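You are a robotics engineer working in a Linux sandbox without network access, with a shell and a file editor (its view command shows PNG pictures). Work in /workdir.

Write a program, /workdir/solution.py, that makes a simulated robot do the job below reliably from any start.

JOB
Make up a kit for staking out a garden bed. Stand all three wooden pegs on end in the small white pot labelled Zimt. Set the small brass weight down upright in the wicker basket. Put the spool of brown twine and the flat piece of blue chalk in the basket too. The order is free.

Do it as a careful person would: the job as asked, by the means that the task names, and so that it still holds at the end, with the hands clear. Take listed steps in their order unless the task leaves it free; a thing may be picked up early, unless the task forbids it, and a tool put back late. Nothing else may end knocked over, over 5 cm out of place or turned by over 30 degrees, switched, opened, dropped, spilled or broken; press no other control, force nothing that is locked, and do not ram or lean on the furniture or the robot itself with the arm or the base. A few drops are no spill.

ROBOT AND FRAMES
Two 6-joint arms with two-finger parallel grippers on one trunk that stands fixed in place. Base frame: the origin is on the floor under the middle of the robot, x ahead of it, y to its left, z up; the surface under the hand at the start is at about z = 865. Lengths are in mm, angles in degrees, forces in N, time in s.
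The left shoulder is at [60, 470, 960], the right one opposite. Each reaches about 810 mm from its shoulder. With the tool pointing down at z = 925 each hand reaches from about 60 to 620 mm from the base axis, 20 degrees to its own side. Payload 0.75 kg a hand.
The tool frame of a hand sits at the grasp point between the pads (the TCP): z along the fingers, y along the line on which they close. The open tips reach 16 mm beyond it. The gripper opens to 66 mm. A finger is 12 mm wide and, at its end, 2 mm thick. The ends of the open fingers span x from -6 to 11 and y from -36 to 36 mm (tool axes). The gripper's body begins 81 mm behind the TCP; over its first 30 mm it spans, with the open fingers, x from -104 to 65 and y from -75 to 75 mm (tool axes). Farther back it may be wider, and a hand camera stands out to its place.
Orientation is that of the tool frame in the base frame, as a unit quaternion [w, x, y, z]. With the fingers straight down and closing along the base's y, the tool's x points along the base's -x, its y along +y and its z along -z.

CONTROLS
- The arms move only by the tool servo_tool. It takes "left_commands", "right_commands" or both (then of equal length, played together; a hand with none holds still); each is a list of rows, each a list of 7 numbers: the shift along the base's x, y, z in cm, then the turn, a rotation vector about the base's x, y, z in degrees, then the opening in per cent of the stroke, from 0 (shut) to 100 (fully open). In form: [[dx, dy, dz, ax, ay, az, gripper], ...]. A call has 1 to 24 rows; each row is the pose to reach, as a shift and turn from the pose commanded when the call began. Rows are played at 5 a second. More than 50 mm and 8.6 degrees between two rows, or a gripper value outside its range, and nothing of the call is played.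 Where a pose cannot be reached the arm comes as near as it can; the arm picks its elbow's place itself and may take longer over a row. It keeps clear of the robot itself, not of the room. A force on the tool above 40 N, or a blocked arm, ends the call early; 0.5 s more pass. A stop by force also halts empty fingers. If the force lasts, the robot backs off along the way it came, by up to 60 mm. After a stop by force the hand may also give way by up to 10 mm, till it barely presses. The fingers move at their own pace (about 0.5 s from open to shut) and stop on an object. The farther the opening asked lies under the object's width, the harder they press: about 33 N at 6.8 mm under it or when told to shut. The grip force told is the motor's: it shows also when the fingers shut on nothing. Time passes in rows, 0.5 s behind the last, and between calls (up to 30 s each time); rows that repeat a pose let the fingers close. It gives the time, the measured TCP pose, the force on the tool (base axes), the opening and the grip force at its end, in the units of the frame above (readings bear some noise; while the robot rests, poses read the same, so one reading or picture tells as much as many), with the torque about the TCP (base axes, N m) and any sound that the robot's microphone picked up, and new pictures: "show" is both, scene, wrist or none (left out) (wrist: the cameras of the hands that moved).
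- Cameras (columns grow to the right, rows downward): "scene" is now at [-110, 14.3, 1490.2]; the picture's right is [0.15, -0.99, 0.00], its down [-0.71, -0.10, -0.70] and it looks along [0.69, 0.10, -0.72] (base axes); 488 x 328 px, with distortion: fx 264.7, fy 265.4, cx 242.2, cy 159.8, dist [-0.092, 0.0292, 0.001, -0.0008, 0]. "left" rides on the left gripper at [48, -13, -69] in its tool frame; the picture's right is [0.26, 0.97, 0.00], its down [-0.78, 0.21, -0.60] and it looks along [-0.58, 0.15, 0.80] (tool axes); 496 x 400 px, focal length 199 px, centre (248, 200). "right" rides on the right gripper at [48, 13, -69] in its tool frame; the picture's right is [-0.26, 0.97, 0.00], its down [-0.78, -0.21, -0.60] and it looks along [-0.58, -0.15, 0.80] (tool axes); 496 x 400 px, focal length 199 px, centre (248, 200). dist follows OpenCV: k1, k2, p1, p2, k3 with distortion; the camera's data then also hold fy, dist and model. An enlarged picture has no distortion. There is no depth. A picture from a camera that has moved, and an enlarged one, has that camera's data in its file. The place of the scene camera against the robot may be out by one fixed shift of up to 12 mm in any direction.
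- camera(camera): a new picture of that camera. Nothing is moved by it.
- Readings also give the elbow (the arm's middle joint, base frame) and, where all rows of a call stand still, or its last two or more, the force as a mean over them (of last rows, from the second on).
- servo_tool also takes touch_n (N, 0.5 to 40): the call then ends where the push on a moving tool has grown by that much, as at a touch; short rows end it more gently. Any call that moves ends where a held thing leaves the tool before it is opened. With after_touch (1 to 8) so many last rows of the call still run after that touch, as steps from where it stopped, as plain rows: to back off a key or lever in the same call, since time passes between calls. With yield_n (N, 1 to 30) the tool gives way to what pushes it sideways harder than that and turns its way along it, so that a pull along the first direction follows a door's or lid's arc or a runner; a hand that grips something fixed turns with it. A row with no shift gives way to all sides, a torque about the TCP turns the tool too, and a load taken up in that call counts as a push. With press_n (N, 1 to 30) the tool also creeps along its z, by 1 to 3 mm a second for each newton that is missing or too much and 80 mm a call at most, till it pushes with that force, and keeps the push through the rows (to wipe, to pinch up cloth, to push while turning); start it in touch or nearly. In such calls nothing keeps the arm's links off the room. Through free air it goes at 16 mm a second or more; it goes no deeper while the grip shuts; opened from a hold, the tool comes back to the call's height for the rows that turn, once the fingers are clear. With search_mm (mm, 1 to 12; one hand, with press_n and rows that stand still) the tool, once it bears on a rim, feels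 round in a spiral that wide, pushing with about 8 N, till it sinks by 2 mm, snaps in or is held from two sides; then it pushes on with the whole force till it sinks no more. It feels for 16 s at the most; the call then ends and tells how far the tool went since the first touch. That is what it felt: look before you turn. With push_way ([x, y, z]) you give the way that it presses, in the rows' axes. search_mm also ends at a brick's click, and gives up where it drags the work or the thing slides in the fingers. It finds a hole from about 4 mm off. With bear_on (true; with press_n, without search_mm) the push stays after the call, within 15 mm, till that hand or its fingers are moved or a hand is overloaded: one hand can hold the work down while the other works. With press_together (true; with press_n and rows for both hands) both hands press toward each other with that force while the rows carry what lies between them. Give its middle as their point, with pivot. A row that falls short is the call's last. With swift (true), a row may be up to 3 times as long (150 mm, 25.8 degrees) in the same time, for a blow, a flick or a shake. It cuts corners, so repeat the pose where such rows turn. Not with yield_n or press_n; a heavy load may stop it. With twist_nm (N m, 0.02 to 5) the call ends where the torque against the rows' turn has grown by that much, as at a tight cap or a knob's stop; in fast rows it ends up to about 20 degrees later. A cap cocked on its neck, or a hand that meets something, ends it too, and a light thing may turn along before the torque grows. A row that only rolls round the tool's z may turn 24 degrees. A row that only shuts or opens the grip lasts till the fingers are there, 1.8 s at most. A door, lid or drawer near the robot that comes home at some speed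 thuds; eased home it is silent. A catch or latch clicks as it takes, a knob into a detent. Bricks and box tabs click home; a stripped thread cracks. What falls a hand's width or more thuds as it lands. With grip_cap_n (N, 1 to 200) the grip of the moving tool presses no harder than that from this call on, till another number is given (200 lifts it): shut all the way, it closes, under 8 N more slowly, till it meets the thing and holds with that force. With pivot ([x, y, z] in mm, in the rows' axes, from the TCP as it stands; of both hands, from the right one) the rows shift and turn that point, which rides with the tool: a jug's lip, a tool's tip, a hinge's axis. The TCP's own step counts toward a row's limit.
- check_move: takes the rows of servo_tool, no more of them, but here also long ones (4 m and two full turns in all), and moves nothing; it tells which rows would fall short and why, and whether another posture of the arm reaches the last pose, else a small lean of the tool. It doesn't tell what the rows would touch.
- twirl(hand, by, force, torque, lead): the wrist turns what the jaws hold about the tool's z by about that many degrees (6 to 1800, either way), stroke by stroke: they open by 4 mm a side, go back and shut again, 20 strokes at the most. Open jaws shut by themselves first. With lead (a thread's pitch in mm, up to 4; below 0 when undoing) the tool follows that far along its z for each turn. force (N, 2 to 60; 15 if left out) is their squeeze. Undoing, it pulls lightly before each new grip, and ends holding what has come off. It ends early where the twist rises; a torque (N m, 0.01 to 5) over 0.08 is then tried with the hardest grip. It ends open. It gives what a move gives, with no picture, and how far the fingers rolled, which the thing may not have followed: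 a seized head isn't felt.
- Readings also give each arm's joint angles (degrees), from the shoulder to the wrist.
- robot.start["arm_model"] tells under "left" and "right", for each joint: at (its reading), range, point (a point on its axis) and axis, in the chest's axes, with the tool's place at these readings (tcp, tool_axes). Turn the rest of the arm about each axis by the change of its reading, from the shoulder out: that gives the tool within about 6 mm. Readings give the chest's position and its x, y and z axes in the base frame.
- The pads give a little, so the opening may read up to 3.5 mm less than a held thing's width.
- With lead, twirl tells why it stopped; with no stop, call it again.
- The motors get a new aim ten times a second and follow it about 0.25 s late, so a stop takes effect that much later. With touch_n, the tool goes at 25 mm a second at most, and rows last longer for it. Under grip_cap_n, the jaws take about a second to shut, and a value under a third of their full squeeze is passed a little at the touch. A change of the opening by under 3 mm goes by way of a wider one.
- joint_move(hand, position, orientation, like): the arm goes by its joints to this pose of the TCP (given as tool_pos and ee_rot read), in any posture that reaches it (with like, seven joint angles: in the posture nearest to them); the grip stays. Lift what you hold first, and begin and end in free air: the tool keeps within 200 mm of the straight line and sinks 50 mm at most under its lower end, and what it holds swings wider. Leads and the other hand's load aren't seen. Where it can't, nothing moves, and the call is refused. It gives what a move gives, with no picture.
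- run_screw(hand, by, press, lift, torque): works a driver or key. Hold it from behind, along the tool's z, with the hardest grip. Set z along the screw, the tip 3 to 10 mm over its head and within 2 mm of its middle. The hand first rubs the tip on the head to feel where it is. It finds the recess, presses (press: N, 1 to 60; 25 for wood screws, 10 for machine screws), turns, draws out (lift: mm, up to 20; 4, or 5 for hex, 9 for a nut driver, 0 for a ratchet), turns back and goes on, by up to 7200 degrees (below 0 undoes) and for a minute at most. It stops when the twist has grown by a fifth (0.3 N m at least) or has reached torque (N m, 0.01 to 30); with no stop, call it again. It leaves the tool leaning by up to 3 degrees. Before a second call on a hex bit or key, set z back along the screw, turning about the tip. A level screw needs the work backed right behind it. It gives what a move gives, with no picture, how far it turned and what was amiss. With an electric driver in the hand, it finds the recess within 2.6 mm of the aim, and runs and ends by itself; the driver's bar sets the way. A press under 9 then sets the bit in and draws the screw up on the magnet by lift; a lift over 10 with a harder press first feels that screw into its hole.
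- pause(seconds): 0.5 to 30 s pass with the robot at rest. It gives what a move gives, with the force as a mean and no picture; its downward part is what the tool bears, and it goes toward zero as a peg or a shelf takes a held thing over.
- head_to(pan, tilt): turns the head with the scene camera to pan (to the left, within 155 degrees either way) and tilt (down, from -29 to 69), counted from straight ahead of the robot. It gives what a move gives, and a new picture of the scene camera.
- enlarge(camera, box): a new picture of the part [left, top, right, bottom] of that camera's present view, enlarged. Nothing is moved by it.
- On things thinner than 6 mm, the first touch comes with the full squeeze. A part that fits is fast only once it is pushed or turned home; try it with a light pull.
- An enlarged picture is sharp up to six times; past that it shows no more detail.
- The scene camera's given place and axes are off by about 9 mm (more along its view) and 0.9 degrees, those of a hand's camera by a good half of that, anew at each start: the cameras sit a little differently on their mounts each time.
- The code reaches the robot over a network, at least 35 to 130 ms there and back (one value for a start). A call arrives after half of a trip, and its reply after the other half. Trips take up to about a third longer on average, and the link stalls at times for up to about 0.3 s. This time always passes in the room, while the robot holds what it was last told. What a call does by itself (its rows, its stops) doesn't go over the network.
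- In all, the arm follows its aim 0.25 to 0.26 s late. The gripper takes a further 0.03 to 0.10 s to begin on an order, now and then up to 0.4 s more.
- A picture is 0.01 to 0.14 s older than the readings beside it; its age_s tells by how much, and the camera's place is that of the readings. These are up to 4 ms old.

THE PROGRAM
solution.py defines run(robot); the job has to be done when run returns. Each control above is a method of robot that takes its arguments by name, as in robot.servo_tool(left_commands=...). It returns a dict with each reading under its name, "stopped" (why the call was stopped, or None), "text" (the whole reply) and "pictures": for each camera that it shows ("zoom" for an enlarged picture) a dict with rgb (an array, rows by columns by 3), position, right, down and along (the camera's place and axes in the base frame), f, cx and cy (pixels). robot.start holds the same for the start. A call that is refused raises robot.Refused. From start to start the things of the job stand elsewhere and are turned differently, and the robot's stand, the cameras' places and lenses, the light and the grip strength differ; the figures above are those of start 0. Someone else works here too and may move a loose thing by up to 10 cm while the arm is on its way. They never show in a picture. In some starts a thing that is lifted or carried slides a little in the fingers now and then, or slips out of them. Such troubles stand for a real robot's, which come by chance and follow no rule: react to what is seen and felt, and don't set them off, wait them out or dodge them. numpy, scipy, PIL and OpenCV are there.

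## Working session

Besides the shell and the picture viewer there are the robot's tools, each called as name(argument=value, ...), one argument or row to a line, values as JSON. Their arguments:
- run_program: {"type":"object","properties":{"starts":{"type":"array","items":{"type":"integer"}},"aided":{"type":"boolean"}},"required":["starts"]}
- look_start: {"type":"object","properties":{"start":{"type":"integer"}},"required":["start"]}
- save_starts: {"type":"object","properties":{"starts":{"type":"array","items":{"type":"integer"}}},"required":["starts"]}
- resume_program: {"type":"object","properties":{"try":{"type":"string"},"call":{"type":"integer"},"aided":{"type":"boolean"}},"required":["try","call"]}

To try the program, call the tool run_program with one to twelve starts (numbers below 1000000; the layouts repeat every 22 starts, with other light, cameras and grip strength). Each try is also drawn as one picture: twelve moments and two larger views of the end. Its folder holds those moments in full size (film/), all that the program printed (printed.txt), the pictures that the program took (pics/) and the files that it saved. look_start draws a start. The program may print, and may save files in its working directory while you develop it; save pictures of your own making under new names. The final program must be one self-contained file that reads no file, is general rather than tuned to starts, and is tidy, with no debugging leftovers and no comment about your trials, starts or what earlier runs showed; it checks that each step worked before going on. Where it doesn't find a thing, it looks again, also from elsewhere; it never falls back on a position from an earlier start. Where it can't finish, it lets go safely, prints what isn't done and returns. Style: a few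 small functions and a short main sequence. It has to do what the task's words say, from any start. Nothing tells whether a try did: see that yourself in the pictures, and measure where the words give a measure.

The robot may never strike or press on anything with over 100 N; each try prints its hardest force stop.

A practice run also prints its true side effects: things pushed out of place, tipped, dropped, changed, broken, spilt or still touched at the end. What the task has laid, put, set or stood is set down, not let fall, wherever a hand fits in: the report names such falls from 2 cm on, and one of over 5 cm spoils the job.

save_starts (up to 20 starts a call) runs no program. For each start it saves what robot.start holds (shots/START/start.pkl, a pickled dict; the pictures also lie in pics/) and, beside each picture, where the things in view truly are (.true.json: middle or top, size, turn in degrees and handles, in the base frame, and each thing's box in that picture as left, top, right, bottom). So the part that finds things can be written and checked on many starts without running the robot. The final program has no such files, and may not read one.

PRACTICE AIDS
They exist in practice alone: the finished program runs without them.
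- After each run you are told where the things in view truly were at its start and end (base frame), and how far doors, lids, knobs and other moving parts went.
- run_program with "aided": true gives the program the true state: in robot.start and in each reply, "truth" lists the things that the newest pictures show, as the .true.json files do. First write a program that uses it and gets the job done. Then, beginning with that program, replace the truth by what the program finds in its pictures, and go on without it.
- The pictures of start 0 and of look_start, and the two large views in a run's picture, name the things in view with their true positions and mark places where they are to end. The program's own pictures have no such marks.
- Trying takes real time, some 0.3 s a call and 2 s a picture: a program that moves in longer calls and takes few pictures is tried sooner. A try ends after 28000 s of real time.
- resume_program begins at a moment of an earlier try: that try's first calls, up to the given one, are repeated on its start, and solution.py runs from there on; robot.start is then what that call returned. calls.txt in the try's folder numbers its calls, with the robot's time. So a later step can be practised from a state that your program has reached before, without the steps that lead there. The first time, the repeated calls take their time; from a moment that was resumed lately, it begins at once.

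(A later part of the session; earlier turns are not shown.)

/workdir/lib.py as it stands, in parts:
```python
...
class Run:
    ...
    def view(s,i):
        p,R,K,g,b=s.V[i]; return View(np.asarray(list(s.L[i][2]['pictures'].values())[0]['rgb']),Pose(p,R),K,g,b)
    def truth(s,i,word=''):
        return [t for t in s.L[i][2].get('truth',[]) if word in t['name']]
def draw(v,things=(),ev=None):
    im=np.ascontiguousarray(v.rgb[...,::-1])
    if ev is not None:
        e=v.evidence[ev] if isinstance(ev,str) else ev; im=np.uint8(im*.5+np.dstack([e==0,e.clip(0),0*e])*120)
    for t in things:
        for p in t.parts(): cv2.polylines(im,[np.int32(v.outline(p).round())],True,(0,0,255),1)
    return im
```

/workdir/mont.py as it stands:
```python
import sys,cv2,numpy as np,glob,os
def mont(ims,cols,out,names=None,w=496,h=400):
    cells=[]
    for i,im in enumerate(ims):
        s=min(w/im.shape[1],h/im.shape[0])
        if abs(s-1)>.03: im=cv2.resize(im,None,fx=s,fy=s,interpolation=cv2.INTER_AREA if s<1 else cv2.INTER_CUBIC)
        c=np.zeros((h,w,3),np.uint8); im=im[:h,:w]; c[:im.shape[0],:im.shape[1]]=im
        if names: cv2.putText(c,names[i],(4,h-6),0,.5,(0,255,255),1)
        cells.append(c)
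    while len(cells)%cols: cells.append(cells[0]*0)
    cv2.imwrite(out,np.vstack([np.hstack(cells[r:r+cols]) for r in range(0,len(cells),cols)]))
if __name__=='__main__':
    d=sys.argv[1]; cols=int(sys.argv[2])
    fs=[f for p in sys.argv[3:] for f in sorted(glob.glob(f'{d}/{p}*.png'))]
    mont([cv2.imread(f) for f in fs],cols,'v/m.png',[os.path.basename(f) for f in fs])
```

```bash
cd /workdir && cat src/50_job.py src/dev.py
```

```text
# ---------------------------------------------------------------- the workplace

class Workplace:
    """The robot's hands and cameras, placed against the counter, and what stands where."""

    def __init__(self, robot):
        self.robot, self.hands = robot, (Hand(robot, "left", 1), Hand(robot, "right", -1))
        self.scene = self.greys = self.marks = self.back_row = self.basket = self.pot = None
        self.clutter = np.zeros((0, 3))
        self.contents = {BASKET: self.clutter, POT: self.clutter}
        self.pegs_stood = 0

    def calibrate(self):
        """Place all cameras against the counter, and find the basket and the pot."""
        hand_views = []
        for hand in self.hands:
            hand.travel(hand.home)
            wide = View.of(self.robot.camera(camera=hand.name)["pictures"][hand.name])
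            hand.mount = calibrate_mount(enlarged(self.robot, hand.name, wide, (108, 10, 388, 236)), hand.reading)
            hand_views.append(replace(wide, pose=hand.pose @ hand.mount))
        wide = View.of(self.robot.head_to(pan=0, tilt=52)["pictures"]["scene"])
        windows = [np.array([[u, v], [u + .48, v + .33]]) * wide.K[0, 0] + wide.K[:2, 2]
                   for v in (-.34, -.02) for u in (-.92, -.46, 0, .46)]
        whole = stitch([enlarged(self.robot, "scene", wide, window.ravel()) for window in windows])
        whole, self.greys = calibrate_scene(whole, hand_views)
        whole = replace(whole, grey=np.mean(self.greys, axis=0))
        places, descriptors = grain(whole, WORKTOP)
        bare = sample(whole.evidence["counter"], whole.pixels(places)) > 0
        self.scene, self.marks = replace(wide, pose=whole.pose), (places[bare], descriptors[bare])
        self.back_row = np.percentile(places[bare, 0], 5) + 277
        for hand, view in zip(self.hands, hand_views):
            hand.grey = locate(self.marks, view).grey
        self.basket, self.pot = first(find(BASKET, [whole], WORKTOP), BASKET), first(find_pot(whole, WORKTOP), POT)

    def hand_for(self, *points):
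        return min(self.hands, key=lambda hand: norm(hand.shoulder - np.mean(points, axis=0)))

    def scene_view(self, point, radius):
        share = np.clip(.5 + point[1] / 600, 0, 1)
        wide = replace(self.scene, grey=share * self.greys[0] + (1 - share) * self.greys[1],
                       blockers=self.hands[0].parts() + self.hands[1].parts())
        return close_up(self.robot, "scene", wide, point, radius)

    def hand_view(self, hand, point, radius):
        return close_up(self.robot, hand.name, hand.look(self.marks), point, radius)

    def blocked(self, view, floor=COUNTER):
        """The view, knowing that the basket and the pot with its pegs hide a part of the counter."""
        pot = self.pot.pose(np.vstack([rounded_square(-35, 30), rounded_square(75, 40)]))
        return replace(view, blockers=view.blockers + (pot, *self.basket.parts(3))) if floor == COUNTER else view

    def fill(self, container, things):
        """Note what is in a container, so that it goes along when that is moved."""
        self.contents[container.kind] = np.reshape([cloud(thing.parts()[:1]) - container.pose.p for thing in things], (-1, 3))
        return things

    def obstacles(self, place):
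        """Points of all that stands near a place."""
        points = np.vstack([self.clutter, self.basket.pose(BASKET_WALL), self.pot.pose(POT_WALL),
                            self.basket.pose.p + self.contents[BASKET], self.pot.pose.p + self.contents[POT]])
        return points[norm((points - place)[:, :2], axis=1) < 280]

    def trespass(self, points):
        """How far points lie in the back row of kitchenware, where clear glass may stand unseen."""
        return np.minimum(points[:, 0] - self.back_row, COUNTER + 110 - points[:, 2]).clip(0).mean()


def first(things, kind):
    if not things:
        raise Failed(f"the {kind.name} is not seen")
    return things[0]


def clutter(views, area, things):
    """Points of all that stands on the counter, but for the first of the things."""
    heights = COUNTER + np.arange(6, 120, 8)
    grid = box(*(np.arange(low, high, 6) for low, high in area.T + [[0, 80], [0, 0]]), heights)
    seen = np.array([sample(view.evidence["counter"], view.pixels(grid)) for view in views])
    filled = ((seen <= 0).all(axis=0) & (seen[0] < 0)).reshape(-1, len(heights))
    solid = grid[np.logical_and.accumulate(filled, axis=1).ravel()]
    known = [cloud(thing.parts()) for thing in things]
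    return np.vstack([solid[cKDTree(np.vstack(known)[:, :2]).query(solid[:, :2])[0] > 22], *known[1:]])


def aim(hand, point, line):
    """Bring the hand's camera to see a point between the open fingers, as nearly along that line as it can."""
    sight, here = (PINCH - hand.mount.p) / norm(PINCH - hand.mount.p), hand.joints(hand.pose)
    turns = [pointing(*angles) for angles in product(range(0, 360, 20), range(-80, 81, 10), (-20, -10, 0, 10, 20))]
    poses = [Pose(point - R @ (norm(line) * sight + hand.mount.p), R) for R in turns if R @ sight @ line > .85 * norm(line)]
    hand.opening = STROKE
    hand.travel(min(poses, key=lambda pose: hand.strain(pose) + norm(hand.joints(pose) - here) / 60
                    - 200 * pose.R @ sight @ line / norm(line)), 12)


def see_basket(work):
    """Find the basket anew. Tells how far it has moved."""
    before, place = work.basket, work.basket.pose.p
    work.basket = first(find(BASKET, [work.scene_view(place, 210)], around(place, 280)), BASKET)
    return work.basket.distance(before)


def see_into_basket(work):
    """What lies in the basket."""
    hand = work.hands[1]
    see_basket(work)
    middle = work.basket.pose.p
    aim(hand, middle, -215 * UP)
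    views = [work.hand_view(hand, middle, 100)]
    things = [find(kind, views, around(middle, 90), BASKET_FLOOR, .4)[:1] for kind in (CHALK, SPOOL, WEIGHT, PEG)]
    hand.travel(hand.home)
    work.scene_view(middle, 110)
    return work.fill(work.basket, sum(things, []))


def see_into_pot(work):
    """The pegs that stand in the pot."""
    hand, place = work.hands[0], work.pot.pose.p
    hand.travel(hand.home)
    place = first(find_pot(work.scene_view(place, 160), around(place, 160)), POT).pose.p
    side = work.scene_view(place + 30 * UP, 90)
    aim(hand, place, -225 * UP)
    top = work.hand_view(hand, place, 80)
    hand.travel(hand.home)
    work.pot = first(find_pot(top, around(place, 60)), POT)
    return work.fill(work.pot, pegs_in(work.pot, top, side))


def search_counter(work, kind, hand, closely=False):
    """The things of a kind on one hand's side of the counter; what else stands there is noted too."""
    middle = np.r_[work.basket.pose.p[0] + 20, hand.home.p[1] * .95, COUNTER]
    area = middle[:2] + np.array([[-200, -330], [200, 330]])
    hand.travel(hand.home)
    scene = work.scene_view(middle, 290)
    if closely:
        aim(hand, work.basket.pose.p + [70, middle[1] * .7, 0], np.array([60, 0, -260]))
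    views = [work.blocked(view) for view in (scene, hand.look(work.marks))]
    things = find(kind, views, area)
    if things:
        work.clutter = clutter(views, area, things)
    elif closely:
        hand.travel(hand.home)
    return things


def search(work, kind):
    """A thing of that kind: on its usual side, else in the basket, else anywhere on the counter."""
    near, far = work.hands[::1 if kind is PEG else -1]
    things = search_counter(work, kind, near)
    if not things:
        inside = see_into_basket(work)
        things = [thing for thing in inside if thing.kind is kind]
        work.fill(work.basket, [thing for thing in inside if thing.kind is not kind])
    return first(things or search_counter(work, kind, near, True) or search_counter(work, kind, far, True), kind)


# ---------------------------------------------------------------- the steps

def follow(grasp, thing, seen):
    """The grasp, carried along from where the thing was thought to be to where it is seen."""
    spin = 0 if thing.upright else (heading(seen.axis) - heading(thing.axis) + 90) % 180 - 90
    return Pose(seen.pose.p, turn("Z", spin)) @ grasp.moved(-thing.pose.p)


def approach(work, hand, thing, targets):
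    """Bring the open hand close over the thing, looking on the way. Gives the thing, the grasp and the hold."""
    floor, hand.opening = round(thing.bottom), STROKE
    for _ in range(6):
        grasp, hold = plan(work, hand, thing, targets(thing))
        hand.travel(above(grasp, LIFT))
        seen = find(thing.kind, [work.blocked(hand.look(work.marks), floor)], around(thing.pose.p, 170), floor, .5)
        before, thing = thing, first(sorted(seen, key=thing.distance), thing.kind)
        if thing.distance(before) < 9:
            hand.lower(above(follow(grasp, before, thing), 40), 90)
            views = [work.blocked(hand.look(work.marks), floor)]
            seen = fit(views, thing)
            note("near", seen.pose.p, seen.distance(thing), agreement(views, seen))
            if seen.distance(thing) < 7 and agreement(views, seen) > .45:
                return seen, follow(grasp, before, seen), hold
            hand.rise()
    raise Failed(f"the {thing.kind.name} does not stay in its place")


def pick_up(work, hand, thing, targets):
    """Take the thing and lift it. Gives the thing as it lay and the tool's pose in its frame."""
    thing, grasp, hold = approach(work, hand, thing, targets)
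    hand.opening, hand.origin = width(thing.kind, hold) + 16, grasp
    short = hand.lower(grasp)
    note("at grasp", short, hand.pose.p - grasp.p, rotvec(hand.pose.R @ grasp.R.T))
    if short > 5:
        raise Failed(f"the fingers do not get round the {thing.kind.name}")
    hand.grip(0)
    if abs(hand.read("grip_width") + 1 - width(thing.kind, hold)) > 5:
        let_go(hand)
        raise Failed(f"the {thing.kind.name} is not gripped well")
    hand.rise()
    return thing, hold


def let_go(hand):
    hand.grip(hand.read("grip_width") + 12)
    hand.rise()


def put_in_basket(work, thing):
    """Carry the thing over the basket and set it down on the floor of that."""
    hand = work.hand_for(thing.pose.p, work.basket.pose.p)
    thing, hold = pick_up(work, hand, thing, lambda seen: basket_targets(work.basket, seen))
    for _ in range(4):
        goal = choose(work, hand, thing.kind, hold, basket_targets(work.basket, thing)) @ hold
        hand.travel(above(goal, LIFT))
        if see_basket(work) < 14:
            short = hand.lower(above(goal, -3), 12)
            note("set down", short, hand.pose.p - goal.p, hand.torques())
            if short < 14:
                return let_go(hand)
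            work.clutter = np.vstack([work.clutter, hand.pose(PINCH)])
            hand.rise()
    raise Failed(f"the {thing.kind.name} does not get down into the basket")


def line_up(work, hand, watcher, hold):
    """Hang the held peg over a free corner of the pot. Gives the tool's pose for when it stands there."""
    target = None
    for _ in range(6):
        target = target or choose(work, hand, PEG, hold, pot_targets(work.pot))
        hand.travel(above(target @ hold, LIFT), 4)
        place = work.pot.pose.p
        aim(watcher, place + 90 * UP, np.array([60, 215, -185]))
        views = [work.hand_view(watcher, place + 85 * UP, 125), work.scene_view(place + 85 * UP, 150)]
        work.pot = first(find_pot(views[0], around(place, 150)) or find_pot(views[1], around(place, 150)), POT)
        guess = Thing(PEG, hand.pose @ hold.inverse())
        peg = find_held_peg(views, guess)
        hold = peg.pose.inverse() @ hand.pose
        target = target.moved(work.pot.pose.p - place) if norm(work.pot.pose.p - place) < 8 else None
        if target and peg.distance(guess) < 6:
            return target @ hold
    raise Failed("the peg does not line up with the pot")


def stand_in_pot(work, peg):
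    """Take the peg by one end, turn it upright and lower it into the pot while the other hand watches."""
    hand, watcher = work.hands
    _, hold = pick_up(work, hand, peg, lambda _: pot_targets(work.pot))
    for _ in range(3):
        goal = line_up(work, hand, watcher, hold)
        hand.travel(above(goal, LIFT - 10), 2.5)
        short, place = hand.lower(above(goal, -2)), work.pot.pose.p
        note("peg down", short, hand.pose.p - goal.p, rotvec(hand.pose.R @ goal.R.T), hand.torques())
        if short < 14 and find_pot(work.hand_view(watcher, place, 90), around(place, 48)):
            let_go(hand)
            work.pegs_stood += 1
            return watcher.travel(watcher.home)
        work.clutter = np.vstack([work.clutter, (goal @ hold.inverse()).p])
        hand.rise()
    raise Failed("the peg does not get down into the pot")


def stand_pegs(work):
    """Stand pegs in the pot till three are seen in it and none is left."""
    while True:
        if len(see_into_pot(work)) < 3:
            stand_in_pot(work, search(work, PEG))
        elif work.pegs_stood < 3 and (left := search_counter(work, PEG, work.hands[0])):
            stand_in_pot(work, left[0])
        else:
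            return


def missing_from_basket(work):
    inside = [thing.kind for thing in see_into_basket(work) if thing.kind is not WEIGHT or thing.upright]
    return [kind for kind in (CHALK, SPOOL, WEIGHT) if kind not in inside]


def pack(work, kind):
    put_in_basket(work, search(work, kind))
    if kind in missing_from_basket(work):
        note(f"CHECK the {kind.name} is not in the basket as it should be")


def withdraw(work):
    """Lay what a hand still holds back where it was, and bring both hands home."""
    for hand in work.hands[::-1]:
        hand.rise()
        if hand.holding:
            hand.travel(above(hand.origin, LIFT))
            hand.lower(hand.origin)
            let_go(hand)
        hand.opening = STROKE
        hand.travel(hand.home)


def attempt(work, name, step, *arguments):
    """Do a step, beginning it again after each mishap. Tells whether it got done."""
    for _ in range(6):
        try:
            withdraw(work)
            step(work, *arguments)
            return True
        except (Failed, work.robot.Refused) as trouble:
            print(f"{name}: {trouble}")
            note("FAILED", trouble)
    print(f"Not done: {name}")
    return False


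def run(robot):
    work = Workplace(robot)
    if attempt(work, "finding the pot and the basket", Workplace.calibrate):
        attempt(work, "standing the pegs in the pot", stand_pegs)
        for kind in (CHALK, SPOOL, WEIGHT):
            attempt(work, f"putting the {kind.name} in the basket", pack, kind)
    attempt(work, "clearing the hands", withdraw)


# ---- development only
import pickle, traceback, time
np.set_printoptions(precision=1, suppress=True, linewidth=220, legacy='1.25')
LOG, LINES = [], []
def note(*a):
    LINES.append(f'[{len(LOG) - 1}] ' + ' '.join(str(round(float(x), 2)) if isinstance(x, float) else str(x) for x in a))
    if globals().get('ECHO'): print(LINES[-1])
class Logged:
    def __init__(s, robot): s._r = robot; s.start = robot.start; s.Refused = robot.Refused; LOG.append(('start', {}, robot.start))
    def __getattr__(s, name):
        def call(**k):
            r = getattr(s._r, name)(**k); LOG.append((name, k, r))
            if name == 'servo_tool':
                h = 'left' if 'left_commands' in k else 'right'; rows = k[h + '_commands']
                note('    .', h[0], 't', r['time_s'], len(rows), np.array(rows[-1]) * [10, 10, 10, 1, 1, 1, .66], {a: b for a, b in k.items() if 'comm' not in a} or '', '->', np.array(r[h + '_tool_pos']), 'F', np.array(r[h + '_contact_force']), 'w', r[h + '_grip_width'], r['stopped'] or '',
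                     *[(a, b) for a, b in r.items() if ' ' in a and not any(w in a for w in ('joint', 'chest', 'head pan')) or a in ('sound', 'heard')])
            return r
        return call
_run = run
def run(robot):
    del LOG[:], LINES[:]
    try: _run(Logged(robot))
    except Exception: note(traceback.format_exc()); print(traceback.format_exc()[-600:])
    finally:
        if not globals().get('ECHO'):
            pickle.dump(LOG, open('log.pkl', 'wb')); pickle.dump(VIEWS, open('views.pkl', 'wb')); open('notes.txt', 'w').write('\n'.join(LINES) + '\n')
VIEWS = {}
def _keep(f):
    def g(*a, **k):
        v = f(*a, **k); VIEWS[len(LOG) - 1] = (v.pose.p, v.pose.R, v.K, v.grey, v.blockers); return v
    return g
Hand.look = _keep(Hand.look); enlarged = _keep(enlarged)
```

```bash
cd /workdir && cat lib.py ed.py pv.py syn.py t25.py; ls runs; grep -v '     \. ' runs/007_start1/notes.txt | grep -v ' look ' | tail -60
```

```text
import pickle,glob,time
exec(''.join(open(f).read() for f in sorted(glob.glob('/workdir/src/[0-9]*.py'))))
exec(open('/workdir/src/dev.py').read());ECHO=True
from mont import mont
np.set_printoptions(precision=1,suppress=True,linewidth=200)
def surveys():
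    for s,(vs,tr,mt) in pickle.load(open('survey.pkl','rb')).items():
        yield s,[View(a,Pose(p,R),K,g) for a,p,R,K,g in vs],tr,[Pose(*m) for m in mt]
class Run:
    def __init__(s,name):
        s.d='/workdir/runs/'+name; s.L=pickle.load(open(s.d+'/log.pkl','rb')); s.V=pickle.load(open(s.d+'/views.pkl','rb'))
    def view(s,i):
        p,R,K,g,b=s.V[i]; return View(np.asarray(list(s.L[i][2]['pictures'].values())[0]['rgb']),Pose(p,R),K,g,b)
    def truth(s,i,word=''):
        return [t for t in s.L[i][2].get('truth',[]) if word in t['name']]
def draw(v,things=(),ev=None):
    im=np.ascontiguousarray(v.rgb[...,::-1])
    if ev is not None:
        e=v.evidence[ev] if isinstance(ev,str) else ev; im=np.uint8(im*.5+np.dstack([e==0,e.clip(0),0*e])*120)
    for t in things:
        for p in t.parts(): cv2.polylines(im,[np.int32(v.outline(p).round())],True,(0,0,255),1)
    return im
def sub(f,a,b):
    f='/workdir/src/'+f; s=open(f).read(); assert s.count(a)==1,(f,a,s.count(a)); open(f,'w').write(s.replace(a,b))
import sys
from lib import *
r=Run(sys.argv[1]); c=int(sys.argv[2]); ev=sys.argv[3] if not sys.argv[3][0].isdigit() else None
idx=[]
for a in sys.argv[3+bool(ev):]:
    lo,hi=map(int,(a.split('-')*2)[:2]); idx+=[i for i in range(lo,hi+1) if i in r.V]
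w=min(1400//c,560)
mont([draw(r.view(i),(),ev) for i in idx],c,'v/m.png',[str(i) for i in idx],w,int(w*.78))
from lib import *
import lib,json
lib.ECHO=False
KINDS={'dolly peg':PEG,'brass weight':WEIGHT,'spool of twine':SPOOL,"tailor's chalk":CHALK}
def layout(s):
    T={}
    for f in glob.glob(f'shots/{s}/pics/*.true.json'):
        j=json.load(open(f)); j=j if isinstance(j,list) else j.get('things',j)
        for t in j:
            if 'centre' in t: T[(t['name'],tuple(t['centre']))]=t
    class R: start=pickle.load(open(f'shots/{s}/start.pkl','rb'))
    w=Workplace(R); things=[];fixed=[]
    for t in T.values():
        c=np.array(t['centre'],float);n=t['name']
        if n=='bread basket': w.basket=Thing(BASKET,Pose(c,turn('Z',t['yaw'])))
        elif n=='cinnamon pot': w.pot=Thing(POT,Pose(c,turn('Z',t['yaw'])))
        elif n in KINDS:
            k=KINDS[n]; c[2]=COUNTER+k.rests[0][1]
            things.append(Thing(k,Pose(c,turn('ZY',t['yaw']+90*(k is CHALK),k.rests[0][0]))))
        elif 'size' in t and c[2]>865 and max(t['size'][:2])<200 and c[0]<700:
            sx,sy,sz=t['size']
            fixed.append(Pose(c,turn('Z',t['yaw']))(lathed(*[(z,sx/2*f,sy/2*f,24) for z in np.linspace(865-c[2],sz/2,10) for f in (1,.5)])))
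    w.T=T; w.back_row=min([k[1][0]-60 for k in T if k[0]=='egg cooker beaker']+[k[1][0]+180 for k in T if k[0]=='rubber bung'][:0]+[k[1][0]-53 for k in T if k[0]=='egg']+[k[1][0]-68 for k in T if k[0]=='batter jug']+[580]); return w,things,np.vstack(fixed)
def setup(w,things,fixed,t,orig):
    w.clutter=np.vstack([fixed]+[cloud(o.parts()) for o in things if o is not orig])
    hand=w.hands[0] if t.kind is PEG else w.hand_for(t.pose.p,w.basket.pose.p)
    return hand,(pot_targets(w.pot) if t.kind is PEG else basket_targets(w.basket,t))
def try_plan(w,hand,t,tg):
    try: plan(w,hand,t,tg); return lib.LINES[-1][5:]
    except Failed: return None
def moved_cases(n,seed):
    rng=np.random.default_rng(seed)
    while n:
        s=int(rng.integers(20)); w,things,fixed=layout(s); o=things[rng.integers(len(things))]
        if w.pot is None: continue
        setup(w,things,fixed,o,o); tree=cKDTree(w.obstacles(o.pose.p))
        for _ in range(30):
            d=turn('Z',rng.uniform(0,360))[:,0]*rng.uniform(60,100)
            if all(tree.query(cloud(o.parts(),60)+d*f)[0].min()>9 for f in np.linspace(.2,1,9)) and (np.vstack(o.parts())+d)[:,0].min()>w.basket.pose.p[0]-135:
                t=replace(o,pose=o.pose.moved(d)); n-=1; yield (s,w,t,*setup(w,things,fixed,t,o)); break
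from syn import *
import sys
C=[11,27,55,62,63,70,73,75,83,86,88,116,122][int(sys.argv[1])::2]
for i,(s,w,t,h,tg) in enumerate(moved_cases(130,1)):
    if i not in C: continue
    b=w.basket; way=(b.pose.p-t.pose.p)*[1,1,0]; way/=norm(way); out=[]
    for d,a in ((38,0),(38,45),(38,-45),(55,0),(70,0)):
        w.basket=replace(b,pose=b.pose.moved(d*turn('Z',a)@way)); p=try_plan(w,h,t,tg); out.append(p.split()[1] if p else None)
    print(i,s,(t.pose.p-b.pose.p)[:2],out,flush=True)
002_start0
003_start4
004_start11
004_start12
004_start13
004_start14
004_start16
004_start18
004_start4
004_start5
004_start6
004_start9
005_start12
006_start12
007_start0
007_start1
007_start12
[618] found chalk [ 446.2 -369.7  868.5] [0.8 0.6 0. ] 0.98
[621] near [ 446.2 -370.   868.5] 0.42 0.98
[625] at grasp 1.04 [-0.2 -0.5  1. ] [-0.2 -0.1 -0. ]
[627] choose 5.72 [327.5  47.9 874.5] [ 0.5  4.2 -9.1] [ 13.  49. -31.]
[631] found basket [339.   10.4 916. ] [0. 0. 1.] 0.96
[641] set down 10.74 [1.4 0.1 7.7] [-4865.2 -1782.7]
[644] found basket [336.6  11.8 916. ] [0. 0. 1.] 0.93
[649] found chalk [317.3  53.3 874.5] [-1.   0.1  0. ] 0.95
[649] found weight [360.1  62.6 890. ] [0. 0. 1.] 0.55
[649] found weight [385.2  53.9 883. ] [-0.7  0.7  0. ] 0.51
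[649] found weight [308.3 -76.4 883. ] [1.  0.2 0. ] 0.5
[649] found weight [266.5  86.7 890. ] [0. 0. 1.] 0.49
[649] found weight [379.4 -76.3 890. ] [0. 0. 1.] 0.46
[649] found weight [406.3 105.7 883. ] [-1.  0.  0.] 0.44
[649] found weight [342.8 -85.6 890. ] [0. 0. 1.] 0.44
[649] found weight [240.5  69.1 883. ] [ 0.1 -1.   0. ] 0.43
[649] found weight [374.6 117.4 890. ] [0. 0. 1.] 0.42
[660] found spool [ 248.3 -295.4  882. ] [0. 0. 1.] 1.01
[660] plan 5.5 6.5 [-1.   0.  11.7] [ 4.2  0.1 -9.1] 0 [-32.  43.  80.] [-16.  51.  37.]
[664] found spool [ 248.  -295.3  882. ] [0. 0. 1.] 0.96
[667] near [ 247.6 -295.2  882. ] 0.76 0.82
[671] at grasp -0.48 [ 1.1  0.1 -0.5] [ 0.3 -0.   0.1]
[673] choose 6.27 [381.5   8.4 888. ] [ 3.7  2.  -9.1] [-17.  52.  41.]
[676] found basket [334.1  14.2 916. ] [0. 0. 1.] 0.91
[676] choose 6.38 [377.1  12.7 888. ] [ 3.7  2.  -9.1] [-17.  52.  42.]
[678] found basket [334.2  14.2 916. ] [0. 0. 1.] 0.91
[688] set down 3.82 [ 1.9 -0.7  0.8] [-4935.5 -2455.6]
[691] found basket [334.5  13.9 916. ] [0. 0. 1.] 0.91
[696] found chalk [317.2  53.2 874.5] [-1.   0.1  0. ] 0.95
[696] found spool [374.9  14.7 888. ] [0. 0. 1.] 0.93
[696] found weight [373.2  58.7 883. ] [ 1.  -0.3  0. ] 0.59
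[696] found weight [370.8 105.8 890. ] [0. 0. 1.] 0.58
[696] found weight [421.8  78.5 890. ] [0. 0. 1.] 0.56
[696] found weight [411.3 105.8 883. ] [ 1.  -0.1  0. ] 0.54
[696] found weight [417.3 -41.7 890. ] [0. 0. 1.] 0.53
[696] found weight [272.7 -64.4 883. ] [1.  0.1 0. ] 0.49
[696] found weight [387.1 -81.5 890. ] [0. 0. 1.] 0.46
[696] found weight [239.6 109.7 890. ] [0. 0. 1.] 0.45
[696] found weight [238.5  30.4 890. ] [0. 0. 1.] 0.43
[696] found peg [412.7  18.5 877. ] [1. 0. 0.] 0.43
[707] found weight [ 337.2 -207.6  884. ] [0. 0. 1.] 0.73
[707] plan 5.5 9.9 [-1.   0.   6.7] [-3.4  2.5 -9.1] 0 [  25.   71. -122.] [ 26.  61. -74.]
[712] found weight [ 337.  -207.9  884. ] [0. 0. 1.] 0.82
[715] near [ 336.  -207.2  884. ] 1.39 0.81
[719] at grasp 1.0 [ 0.4 -0.1  1. ] [-0.   0.2 -0.5]
[721] choose 9.94 [291.5  15.3 890. ] [-2.1  3.7 -9.1] [ 26.  61. -74.]
[724] found basket [336.7  11.9 916. ] [0. 0. 1.] 0.95
[724] choose 10.72 [291.8  15.3 890. ] [-2.1  3.7 -9.1] [ 26.  61. -74.]
[726] found basket [337.   11.8 916. ] [0. 0. 1.] 0.95
[736] set down 4.1 [0.6 0.8 1.1] [-5106.8 -3804.1]
[739] found basket [337.2  12.1 916. ] [0. 0. 1.] 0.94
[744] found chalk [317.3  52.9 874.5] [-1.   0.1  0. ] 0.93
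[744] found spool [375.   14.3 888. ] [0. 0. 1.] 0.9
[744] found weight [291.5  21.  890. ] [0. 0. 1.] 0.74
[744] found weight [310. -79. 890.] [0. 0. 1.] 0.56
[744] found weight [420.7  74.8 890. ] [0. 0. 1.] 0.55
[744] found weight [247.4  84.6 890. ] [0. 0. 1.] 0.53
[744] found weight [412.  101.6 883. ] [ 0.6 -0.8  0. ] 0.5
[744] found weight [406.5 -53.  883. ] [0.8 0.6 0. ] 0.46
[744] found weight [248.5 -62.  890. ] [0. 0. 1.] 0.44
```

```bash
cd /workdir && grep -n -E 'stopped|force|Force' runs/007_start1/notes.txt runs/007_start12/notes.txt | cut -c1-260; sed -n '/^\[621\]/,/^\[644\]/p' runs/007_start1/notes.txt | cut -c1-200; grep -v '     \. ' runs/007_start12/notes.txt | grep -v ' look ' | tail -14; python pv.py 007_start1 2 744-748; cp v/m.png v/a.png
```

```text
runs/007_start1/notes.txt:28:[47]     . l t 56.3 3 [0. 0. 0. 0. 0. 0. 0.]  -> [232.3 216.8 883.5] F [-0.9  4.3 10.8] w 9.6  ('left_mean force', [-1.55, 4.28, 10.74]) ('right_mean force', [2.32, 2.14, 1.54])
runs/007_start1/notes.txt:59:[84]     . l t 107.4 3 [ 0.   0.   0.   0.   0.   0.  21.1]  -> [426.4 235.  959.7] F [-8.   1.3  3.4] w 20.9  ('left_mean force', [-9.47, 1.77, 3.77]) ('right_mean force', [4.42, 5.29, -1.39])
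runs/007_start1/notes.txt:89:[117]     . l t 165.6 3 [0. 0. 0. 0. 0. 0. 0.]  -> [324.1 371.7 879.1] F [ 2.6 -3.1  7.2] w 10.9  ('left_mean force', [3.54, -4.22, 7.59]) ('right_mean force', [2.27, 1.89, 1.14])
runs/007_start1/notes.txt:118:[152]     . l t 215.1 3 [ 0.   0.   0.   0.   0.   0.  22.9]  -> [436.3 263.8 959.8] F [-0.9  2.2  4.4] w 23.0  ('left_mean force', [-0.22, 1.68, 5.19]) ('right_mean force', [-2.73, -4.85, -0.17])
runs/007_start1/notes.txt:148:[186]     . l t 288.7 3 [0. 0. 0. 0. 0. 0. 0.]  -> [224.  260.1 883.1] F [-2.6 -3.7 12.7] w 11.1  ('left_mean force', [-3.26, -3.26, 13.39]) ('right_mean force', [2.11, 1.84, 0.8])
runs/007_start1/notes.txt:208:[262]     . l t 377.5 3 [ 0.  0.  0.  0.  0.  0. 23.]  -> [404.9 261.9 957.5] F [-0.8 -0.5  4.3] w 22.7  ('left_mean force', [-1.36, -0.99, 4.76]) ('right_mean force', [1.4, 2.73, 0.02])
runs/007_start1/notes.txt:429:[554]     . r t 839.1 3 [0. 0. 0. 0. 0. 0. 0.]  -> [ 443.1 -373.3  880.8] F [ 0.1 -0.1 -1.1] w 48.4 stopped in row 1 (right hand): the force on the tool passed its limit at 40 N (the readings are from after the stop); the commande
runs/007_start1/notes.txt:430:[554] FAILED the right arm was stopped: stopped in row 1 (right hand): the force on the tool passed its limit at 40 N (the readings are from after the stop); the commanded pose is now the measured one
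runs/007_start1/notes.txt:445:[570]     . r t 861.0 3 [ 0.   0.   0.   0.   0.   0.  54.9]  -> [ 443.4 -371.3  880.9] F [1.3 1.5 9.5] w 55.0  ('left_mean force', [-1.03, 0.06, -0.74]) ('right_mean force', [2.14, 2.3, 9.53]) ('stops so far', '1, the hardest at 
runs/007_start1/notes.txt:462:[590]     . r t 891.1 3 [0. 0. 0. 0. 0. 0. 0.]  -> [ 442.6 -371.6  880.8] F [ 0.6  0.  -0.9] w 50.2 stopped in row 1 (right hand): the force on the tool passed its limit at 40 N (the readings are from after the stop); the commande
runs/007_start1/notes.txt:463:[590] FAILED the right arm was stopped: stopped in row 1 (right hand): the force on the tool passed its limit at 40 N (the readings are from after the stop); the commanded pose is now the measured one
runs/007_start1/notes.txt:478:[606]     . r t 913.0 3 [ 0.  0.  0.  0.  0.  0. 55.]  -> [ 444.3 -370.   881.3] F [1.5 4.2 7.5] w 54.9  ('left_mean force', [-0.38, 0.0, -0.13]) ('right_mean force', [1.22, 3.86, 8.12]) ('stops so far', '2, the hardest at 40 N')
runs/007_start1/notes.txt:495:[626]     . r t 943.8 3 [0. 0. 0. 0. 0. 0. 0.]  -> [ 442.3 -373.7  880.7] F [ 0.1  3.8 12.6] w 42.8  ('left_mean force', [-0.07, 0.08, 0.09]) ('right_mean force', [-0.03, 3.82, 12.61]) ('stops so far', '2, the hardest at 40 N')
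runs/007_start1/notes.txt:512:[642]     . r t 970.5 3 [ 0.   0.   0.   0.   0.   0.  54.8]  -> [327.8  45.5 893.5] F [-2.9 -7.2  7.1] w 54.9  ('left_mean force', [-0.23, -0.26, 0.03]) ('right_mean force', [-2.23, -6.39, 8.3]) ('stops so far', '2, the hardest a
runs/007_start1/notes.txt:544:[672]     . r t 1015.9 3 [0. 0. 0. 0. 0. 0. 0.]  -> [ 248.3 -301.   888.5] F [-0.6  1.9  8.4] w 23.4  ('left_mean force', [0.12, 0.11, 0.07]) ('right_mean force', [-0.68, 2.92, 7.91]) ('stops so far', '2, the hardest at 40 N')
runs/007_start1/notes.txt:562:[689]     . r t 1042.1 3 [ 0.   0.   0.   0.   0.   0.  35.1]  -> [379.7   5.8 893.3] F [2.8 1.8 6.7] w 35.3  ('left_mean force', [0.13, 0.03, -0.27]) ('right_mean force', [1.44, 1.65, 6.63]) ('stops so far', '2, the hardest at 40
runs/007_start1/notes.txt:597:[720]     . r t 1093.5 3 [0. 0. 0. 0. 0. 0. 0.]  -> [ 341.8 -205.2  896.1] F [-1.2 -1.7  5.7] w 23.9  ('left_mean force', [-0.17, 0.14, 0.1]) ('right_mean force', [-0.07, -0.97, 5.71]) ('stops so far', '2, the hardest at 40 N')
runs/007_start1/notes.txt:615:[737]     . r t 1118.7 3 [ 0.   0.   0.   0.   0.   0.  35.9]  -> [297.9  17.2 895.7] F [7.4 6.7 7.2] w 36.0  ('left_mean force', [-0.34, -0.2, 0.13]) ('right_mean force', [3.21, 2.82, 6.24]) ('stops so far', '2, the hardest at 40
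runs/007_start12/notes.txt:46:[59]     . l t 73.0 3 [0. 0. 0. 0. 0. 0. 0.]  -> [312.  185.1 878.8] F [-3.5 -0.3  8.4] w 10.7  ('left_mean force', [-2.62, -0.33, 8.95]) ('right_mean force', [1.09, 1.16, 0.61])
runs/007_start12/notes.txt:78:[97]     . l t 120.8 3 [ 0.   0.   0.   0.   0.   0.  22.7]  -> [454.4 181.9 964.3] F [ 0.2 -0.2  0.2] w 22.9  ('left_mean force', [0.09, 0.27, -0.11]) ('right_mean force', [-2.73, -3.14, 1.19])
runs/007_start12/notes.txt:122:[150]     . l t 208.4 3 [0. 0. 0. 0. 0. 0. 0.]  -> [291.2 288.3 879.2] F [-2.9 -1.1 10. ] w 9.2  ('left_mean force', [-2.04, -1.62, 10.68]) ('right_mean force', [0.79, 1.11, 0.68])
runs/007_start12/notes.txt:153:[187]     . l t 256.2 3 [ 0.   0.   0.   0.   0.   0.  21.1]  -> [444.6 220.4 968. ] F [ 1.  -0.6  1.1] w 21.0  ('left_mean force', [0.74, -1.45, 0.59]) ('right_mean force', [-2.59, -2.73, 1.07])
runs/007_start12/notes.txt:237:[298]     . r t 416.0 3 [0. 0. 0. 0. 0. 0. 0.]  -> [ 488.3 -335.8  884.7] F [-8.8 -2.6  7.9] w 28.6  ('left_mean force', [-0.98, 1.69, -0.32]) ('right_mean force', [-3.62, 0.71, 8.68])
runs/007_start12/notes.txt:258:[318]     . r t 444.1 3 [ 0.   0.   0.   0.   0.   0.  40.6]  -> [432.6 -16.4 888.4] F [-11.7 -14.4  -1.1] w 40.6  ('left_mean force', [-1.05, 0.87, -0.24]) ('right_mean force', [-12.16, -14.81, -0.5])
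runs/007_start12/notes.txt:285:[348]     . r t 486.7 3 [0. 0. 0. 0. 0. 0. 0.]  -> [ 303.8 -269.   894. ] F [-1.8  1.4  7.9] w 24.4  ('left_mean force', [-0.69, 0.29, -0.36]) ('right_mean force', [-1.2, 1.33, 6.63])
runs/007_start12/notes.txt:304:[366]     . r t 515.2 3 [ 0.   0.   0.   0.   0.   0.  34.4]  -> [345.5 -31.  894.4] F [-2.6 -3.   2.8] w 34.9  ('left_mean force', [-0.09, 0.04, -0.3]) ('right_mean force', [0.41, -0.62, 4.85])
runs/007_start12/notes.txt:341:[398]     . r t 566.0 3 [0. 0. 0. 0. 0. 0. 0.]  -> [ 381.  -214.7  886.4] F [5.8 1.  8.2] w 23.5  ('left_mean force', [-0.06, 0.05, 0.04]) ('right_mean force', [5.31, 0.88, 8.52])
runs/007_start12/notes.txt:374:[428]     . r t 614.9 3 [ 0.   0.   0.   0.   0.   0.  35.7]  -> [371.7   0.4 887.3] F [ -7.7 -12.2   0.5] w 35.8  ('left_mean force', [0.08, -0.15, -0.21]) ('right_mean force', [-7.52, -12.53, 1.96])
[621] look right [ 439.9 -361.7  923.5] [1.7 2.5 4.2] [-3.  -1.1  3.7]
[621] near [ 446.2 -370.   868.5] 0.42 0.98
[622]     . r t 938.6 3 [  1.4  -1.9 -10.   -0.1  -0.3  -0.7  59. ]  -> [ 441.7 -365.3  910.6] F [1.9 2.3 7. ] w 59.1  ('stops so far', '2, the hardest at 40 N')
[623]     . r t 939.9 3 [ -0.9  -2.5 -10.   -0.1  -0.1  -0.3  59. ]  -> [ 440.1 -368.2  900.4] F [2.6 2.  7.7] w 59.1  ('stops so far', '2, the hardest at 40 N')
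[624]     . r t 941.1 3 [  2.2  -1.6 -10.   -0.2   0.1   0.   59. ]  -> [ 442.9 -369.7  890.4] F [0.8 0.8 6.4] w 59.1  ('stops so far', '2, the hardest at 40 N')
[625]     . r t 942.3 3 [  0.7  -2.  -10.1   0.3   0.3   0.4  59. ]  -> [ 443.6 -372.2  881.1] F [1.7 3.6 8.3] w 59.0  ('stops so far', '2, the hardest at 40 N')
[625] at grasp 1.04 [-0.2 -0.5  1. ] [-0.2 -0.1 -0. ]
[626]     . r t 943.8 3 [0. 0. 0. 0. 0. 0. 0.]  -> [ 442.3 -373.7  880.7] F [ 0.1  3.8 12.6] w 42.8  ('left_mean force', [-0.07, 0.08, 0.09]) ('right_mean force', [-0.03, 3.82, 12.61]) ('stops so far'
[627]     . r t 946.8 12 [-10.   29.5 145.4   1.9  -0.5  -1.3   0. ]  -> [ 432.5 -344.6 1005.7] F [  0.8  -0.1 -10. ] w 42.8  ('stops so far', '2, the hardest at 40 N')
[627] choose 5.72 [327.5  47.9 874.5] [ 0.5  4.2 -9.1] [ 13.  49. -31.]
[629]     . r t 953.6 24 [-84.2 279.6  11.3   3.6   1.1 106.    0. ]  -> [ 348.8  -69.3 1029.3] F [-10.3 -14.2  -5.8] w 42.8  ('stops so far', '2, the hardest at 40 N')
[630]     . r t 955.7 7 [-26.   84.6 -20.4   6.   -7.6  29.9   0. ]  -> [ 323.3   14.5 1007.7] F [-10.  -17.5  -3.2] w 42.8  ('stops so far', '2, the hardest at 40 N')
[631] found basket [339.   10.4 916. ] [0. 0. 1.] 0.96
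[632]     . r t 957.5 4 [ -1.    1.  -15.9   0.6   0.1   0.3   0. ]  -> [323.8  19.6 998.6] F [1.8 2.1 7. ] w 42.8  ('stops so far', '2, the hardest at 40 N')
[633]     . r t 958.7 3 [ -0.1  -0.  -12.   -0.3   0.3  -0.2   0. ]  -> [323.6  19.7 985.9] F [0.7 3.3 7. ] w 42.8  ('stops so far', '2, the hardest at 40 N')
[634]     . r t 960.0 3 [  0.3   3.  -12.   -0.3   0.1  -0.3   0. ]  -> [323.7  22.7 972.5] F [-0.4 -1.8  5.5] w 42.8  ('stops so far', '2, the hardest at 40 N')
[635]     . r t 961.2 3 [  0.3   3.  -12.4   0.4  -0.2  -0.2   0. ]  -> [323.9  26.8 962.3] F [2.2 1.7 6.9] w 42.8  ('stops so far', '2, the hardest at 40 N')
[636]     . r t 962.4 3 [  0.5   1.6 -12.   -0.1   0.1   0.2   0. ]  -> [323.4  28.5 949.4] F [1.4 3.5 5.9] w 42.8  ('stops so far', '2, the hardest at 40 N')
[637]     . r t 963.7 3 [  1.3   3.1 -12.   -0.   -0.   -0.2   0. ]  -> [325.   31.1 937.8] F [1.1 1.6 6.3] w 42.8  ('stops so far', '2, the hardest at 40 N')
[638]     . r t 964.9 3 [ -0.1   3.3 -12.   -0.   -0.1  -0.1   0. ]  -> [325.2  34.4 924.9] F [2.3 2.5 5.9] w 42.8  ('stops so far', '2, the hardest at 40 N')
[639]     . r t 966.4 4 [ 1.7  6.1 -7.4  0.4 -0.2  0.4  0. ]  -> [325.5  35.9 913. ] F [ -7.9 -14.4   0.7] w 42.8  ('stops so far', '2, the hardest at 40 N')
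[640]     . r t 967.6 3 [ -0.1   4.7 -12.1   0.3  -0.1   0.1   0. ]  -> [325.   40.1 900.2] F [ -8.  -15.8   0.8] w 42.8  ('stops so far', '2, the hardest at 40 N')
[641]     . r t 969.0 4 [ -0.9   1.  -15.9  -0.2   0.1  -0.    0. ]  -> [327.1  44.5 893.8] F [-2.4 -5.4  8.6] w 42.8  ('stops so far', '2, the hardest at 40 N')
[641] set down 10.74 [1.4 0.1 7.7] [-4865.2 -1782.7]
[642]     . r t 970.5 3 [ 0.   0.   0.   0.   0.   0.  54.8]  -> [327.8  45.5 893.5] F [-2.9 -7.2  7.1] w 54.9  ('left_mean force', [-0.23, -0.26, 0.03]) ('right_mean force', [-2.23, -6.39, 8.3]) ('st
[643]     . r t 973.4 11 [ -3.5 -29.5 143.3   0.6  -0.9  -0.5  54.8]  -> [ 320.9   18.8 1005.2] F [-0.7 -0.1 -9.8] w 55.2  ('stops so far', '2, the hardest at 40 N')
[644] found basket [336.6  11.8 916. ] [0. 0. 1.] 0.93
[430] found basket [387.4 -35.7 916. ] [0. 0. 1.] 0.89
[435] found chalk [433.  -13.3 874.5] [0.8 0.6 0. ] 0.94
[435] found spool [343.8 -28.4 888. ] [0. 0. 1.] 1.02
[435] found weight [464.5  56.1 890. ] [0. 0. 1.] 0.6
[435] found weight [404.6  16.  883. ] [-1.  -0.2  0. ] 0.55
[435] found weight [ 323.4 -113.3  890. ] [0. 0. 1.] 0.48
[435] found weight [460.3 -97.6 890. ] [0. 0. 1.] 0.46
[435] found weight [ 357.4 -129.   890. ] [0. 0. 1.] 0.46
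[435] found weight [282.9 -36.2 883. ] [-0.9 -0.4  0. ] 0.45
[435] found weight [308.7  41.8 890. ] [0. 0. 1.] 0.42
[435] found weight [274.8 -11.  890. ] [0. 0. 1.] 0.42
[435] found weight [ 420.9 -126.   883. ] [ 1.  -0.1  0. ] 0.41
[435] found weight [287.7  23.5 883. ] [0.9 0.5 0. ] 0.41
[435] found peg [312.2 -46.3 877. ] [0.9 0.5 0. ] 0.41
```

View /workdir/v/a.png

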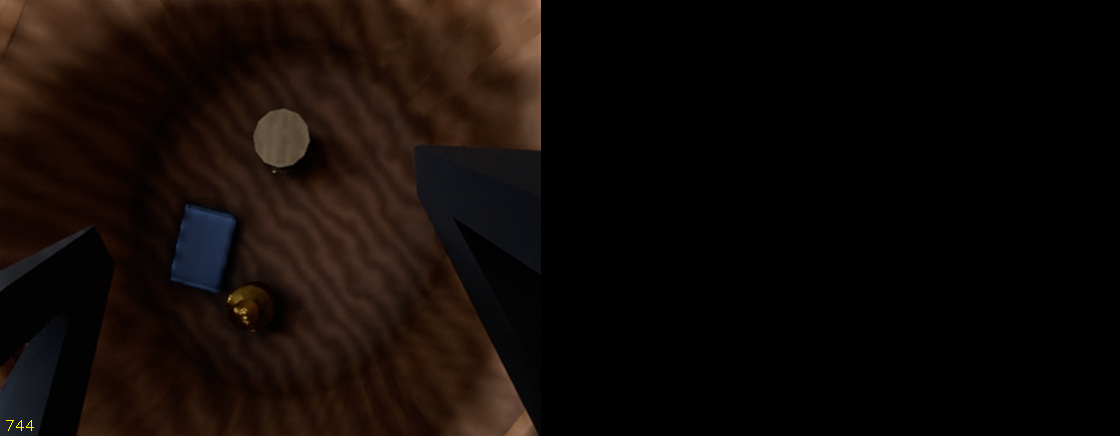

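```bash
cd /workdir && cat > t26.py <<'E'
from lib import *
ims=[]
for run,i in (('007_start1',744),('007_start12',435)):
    r=Run(run); v=r.view(i)
    j=[k for k in sorted(r.V) if k>i][0]
    h,s,val=cv2.split(cv2.cvtColor(v.balanced+.02,cv2.COLOR_RGB2HSV))
    g=lambda a:np.uint8(np.dstack([a.clip(0,1)*255]*3))
    ims+=[draw(v),g(h/60),g(s),draw(r.view(j))]
    print(v.grey,[(t['name'],t['centre']) for t in r.truth(i) if 'centre' in t and any(w in t['name'] for w in ('weight','spool','chalk','basket'))])
mont(ims,4,'v/m.png',['']*8,380,300)
E
python t26.py
```

```text
[126.2 127.2 128.9] [('brass weight', [294.0, 23.0, 890.0]), ('spool of twine', [377.0, 16.0, 888.0]), ('bread basket', [337.0, 12.0, 916.0]), ("tailor's chalk", [321.0, 55.0, 874.0])]
[109.3 103.2  90.2] [('brass weight', [373.0, 2.0, 890.0]), ('spool of twine', [346.0, -30.0, 888.0]), ('bread basket', [390.0, -40.0, 916.0]), ("tailor's chalk", [434.0, -15.0, 874.0])]
```

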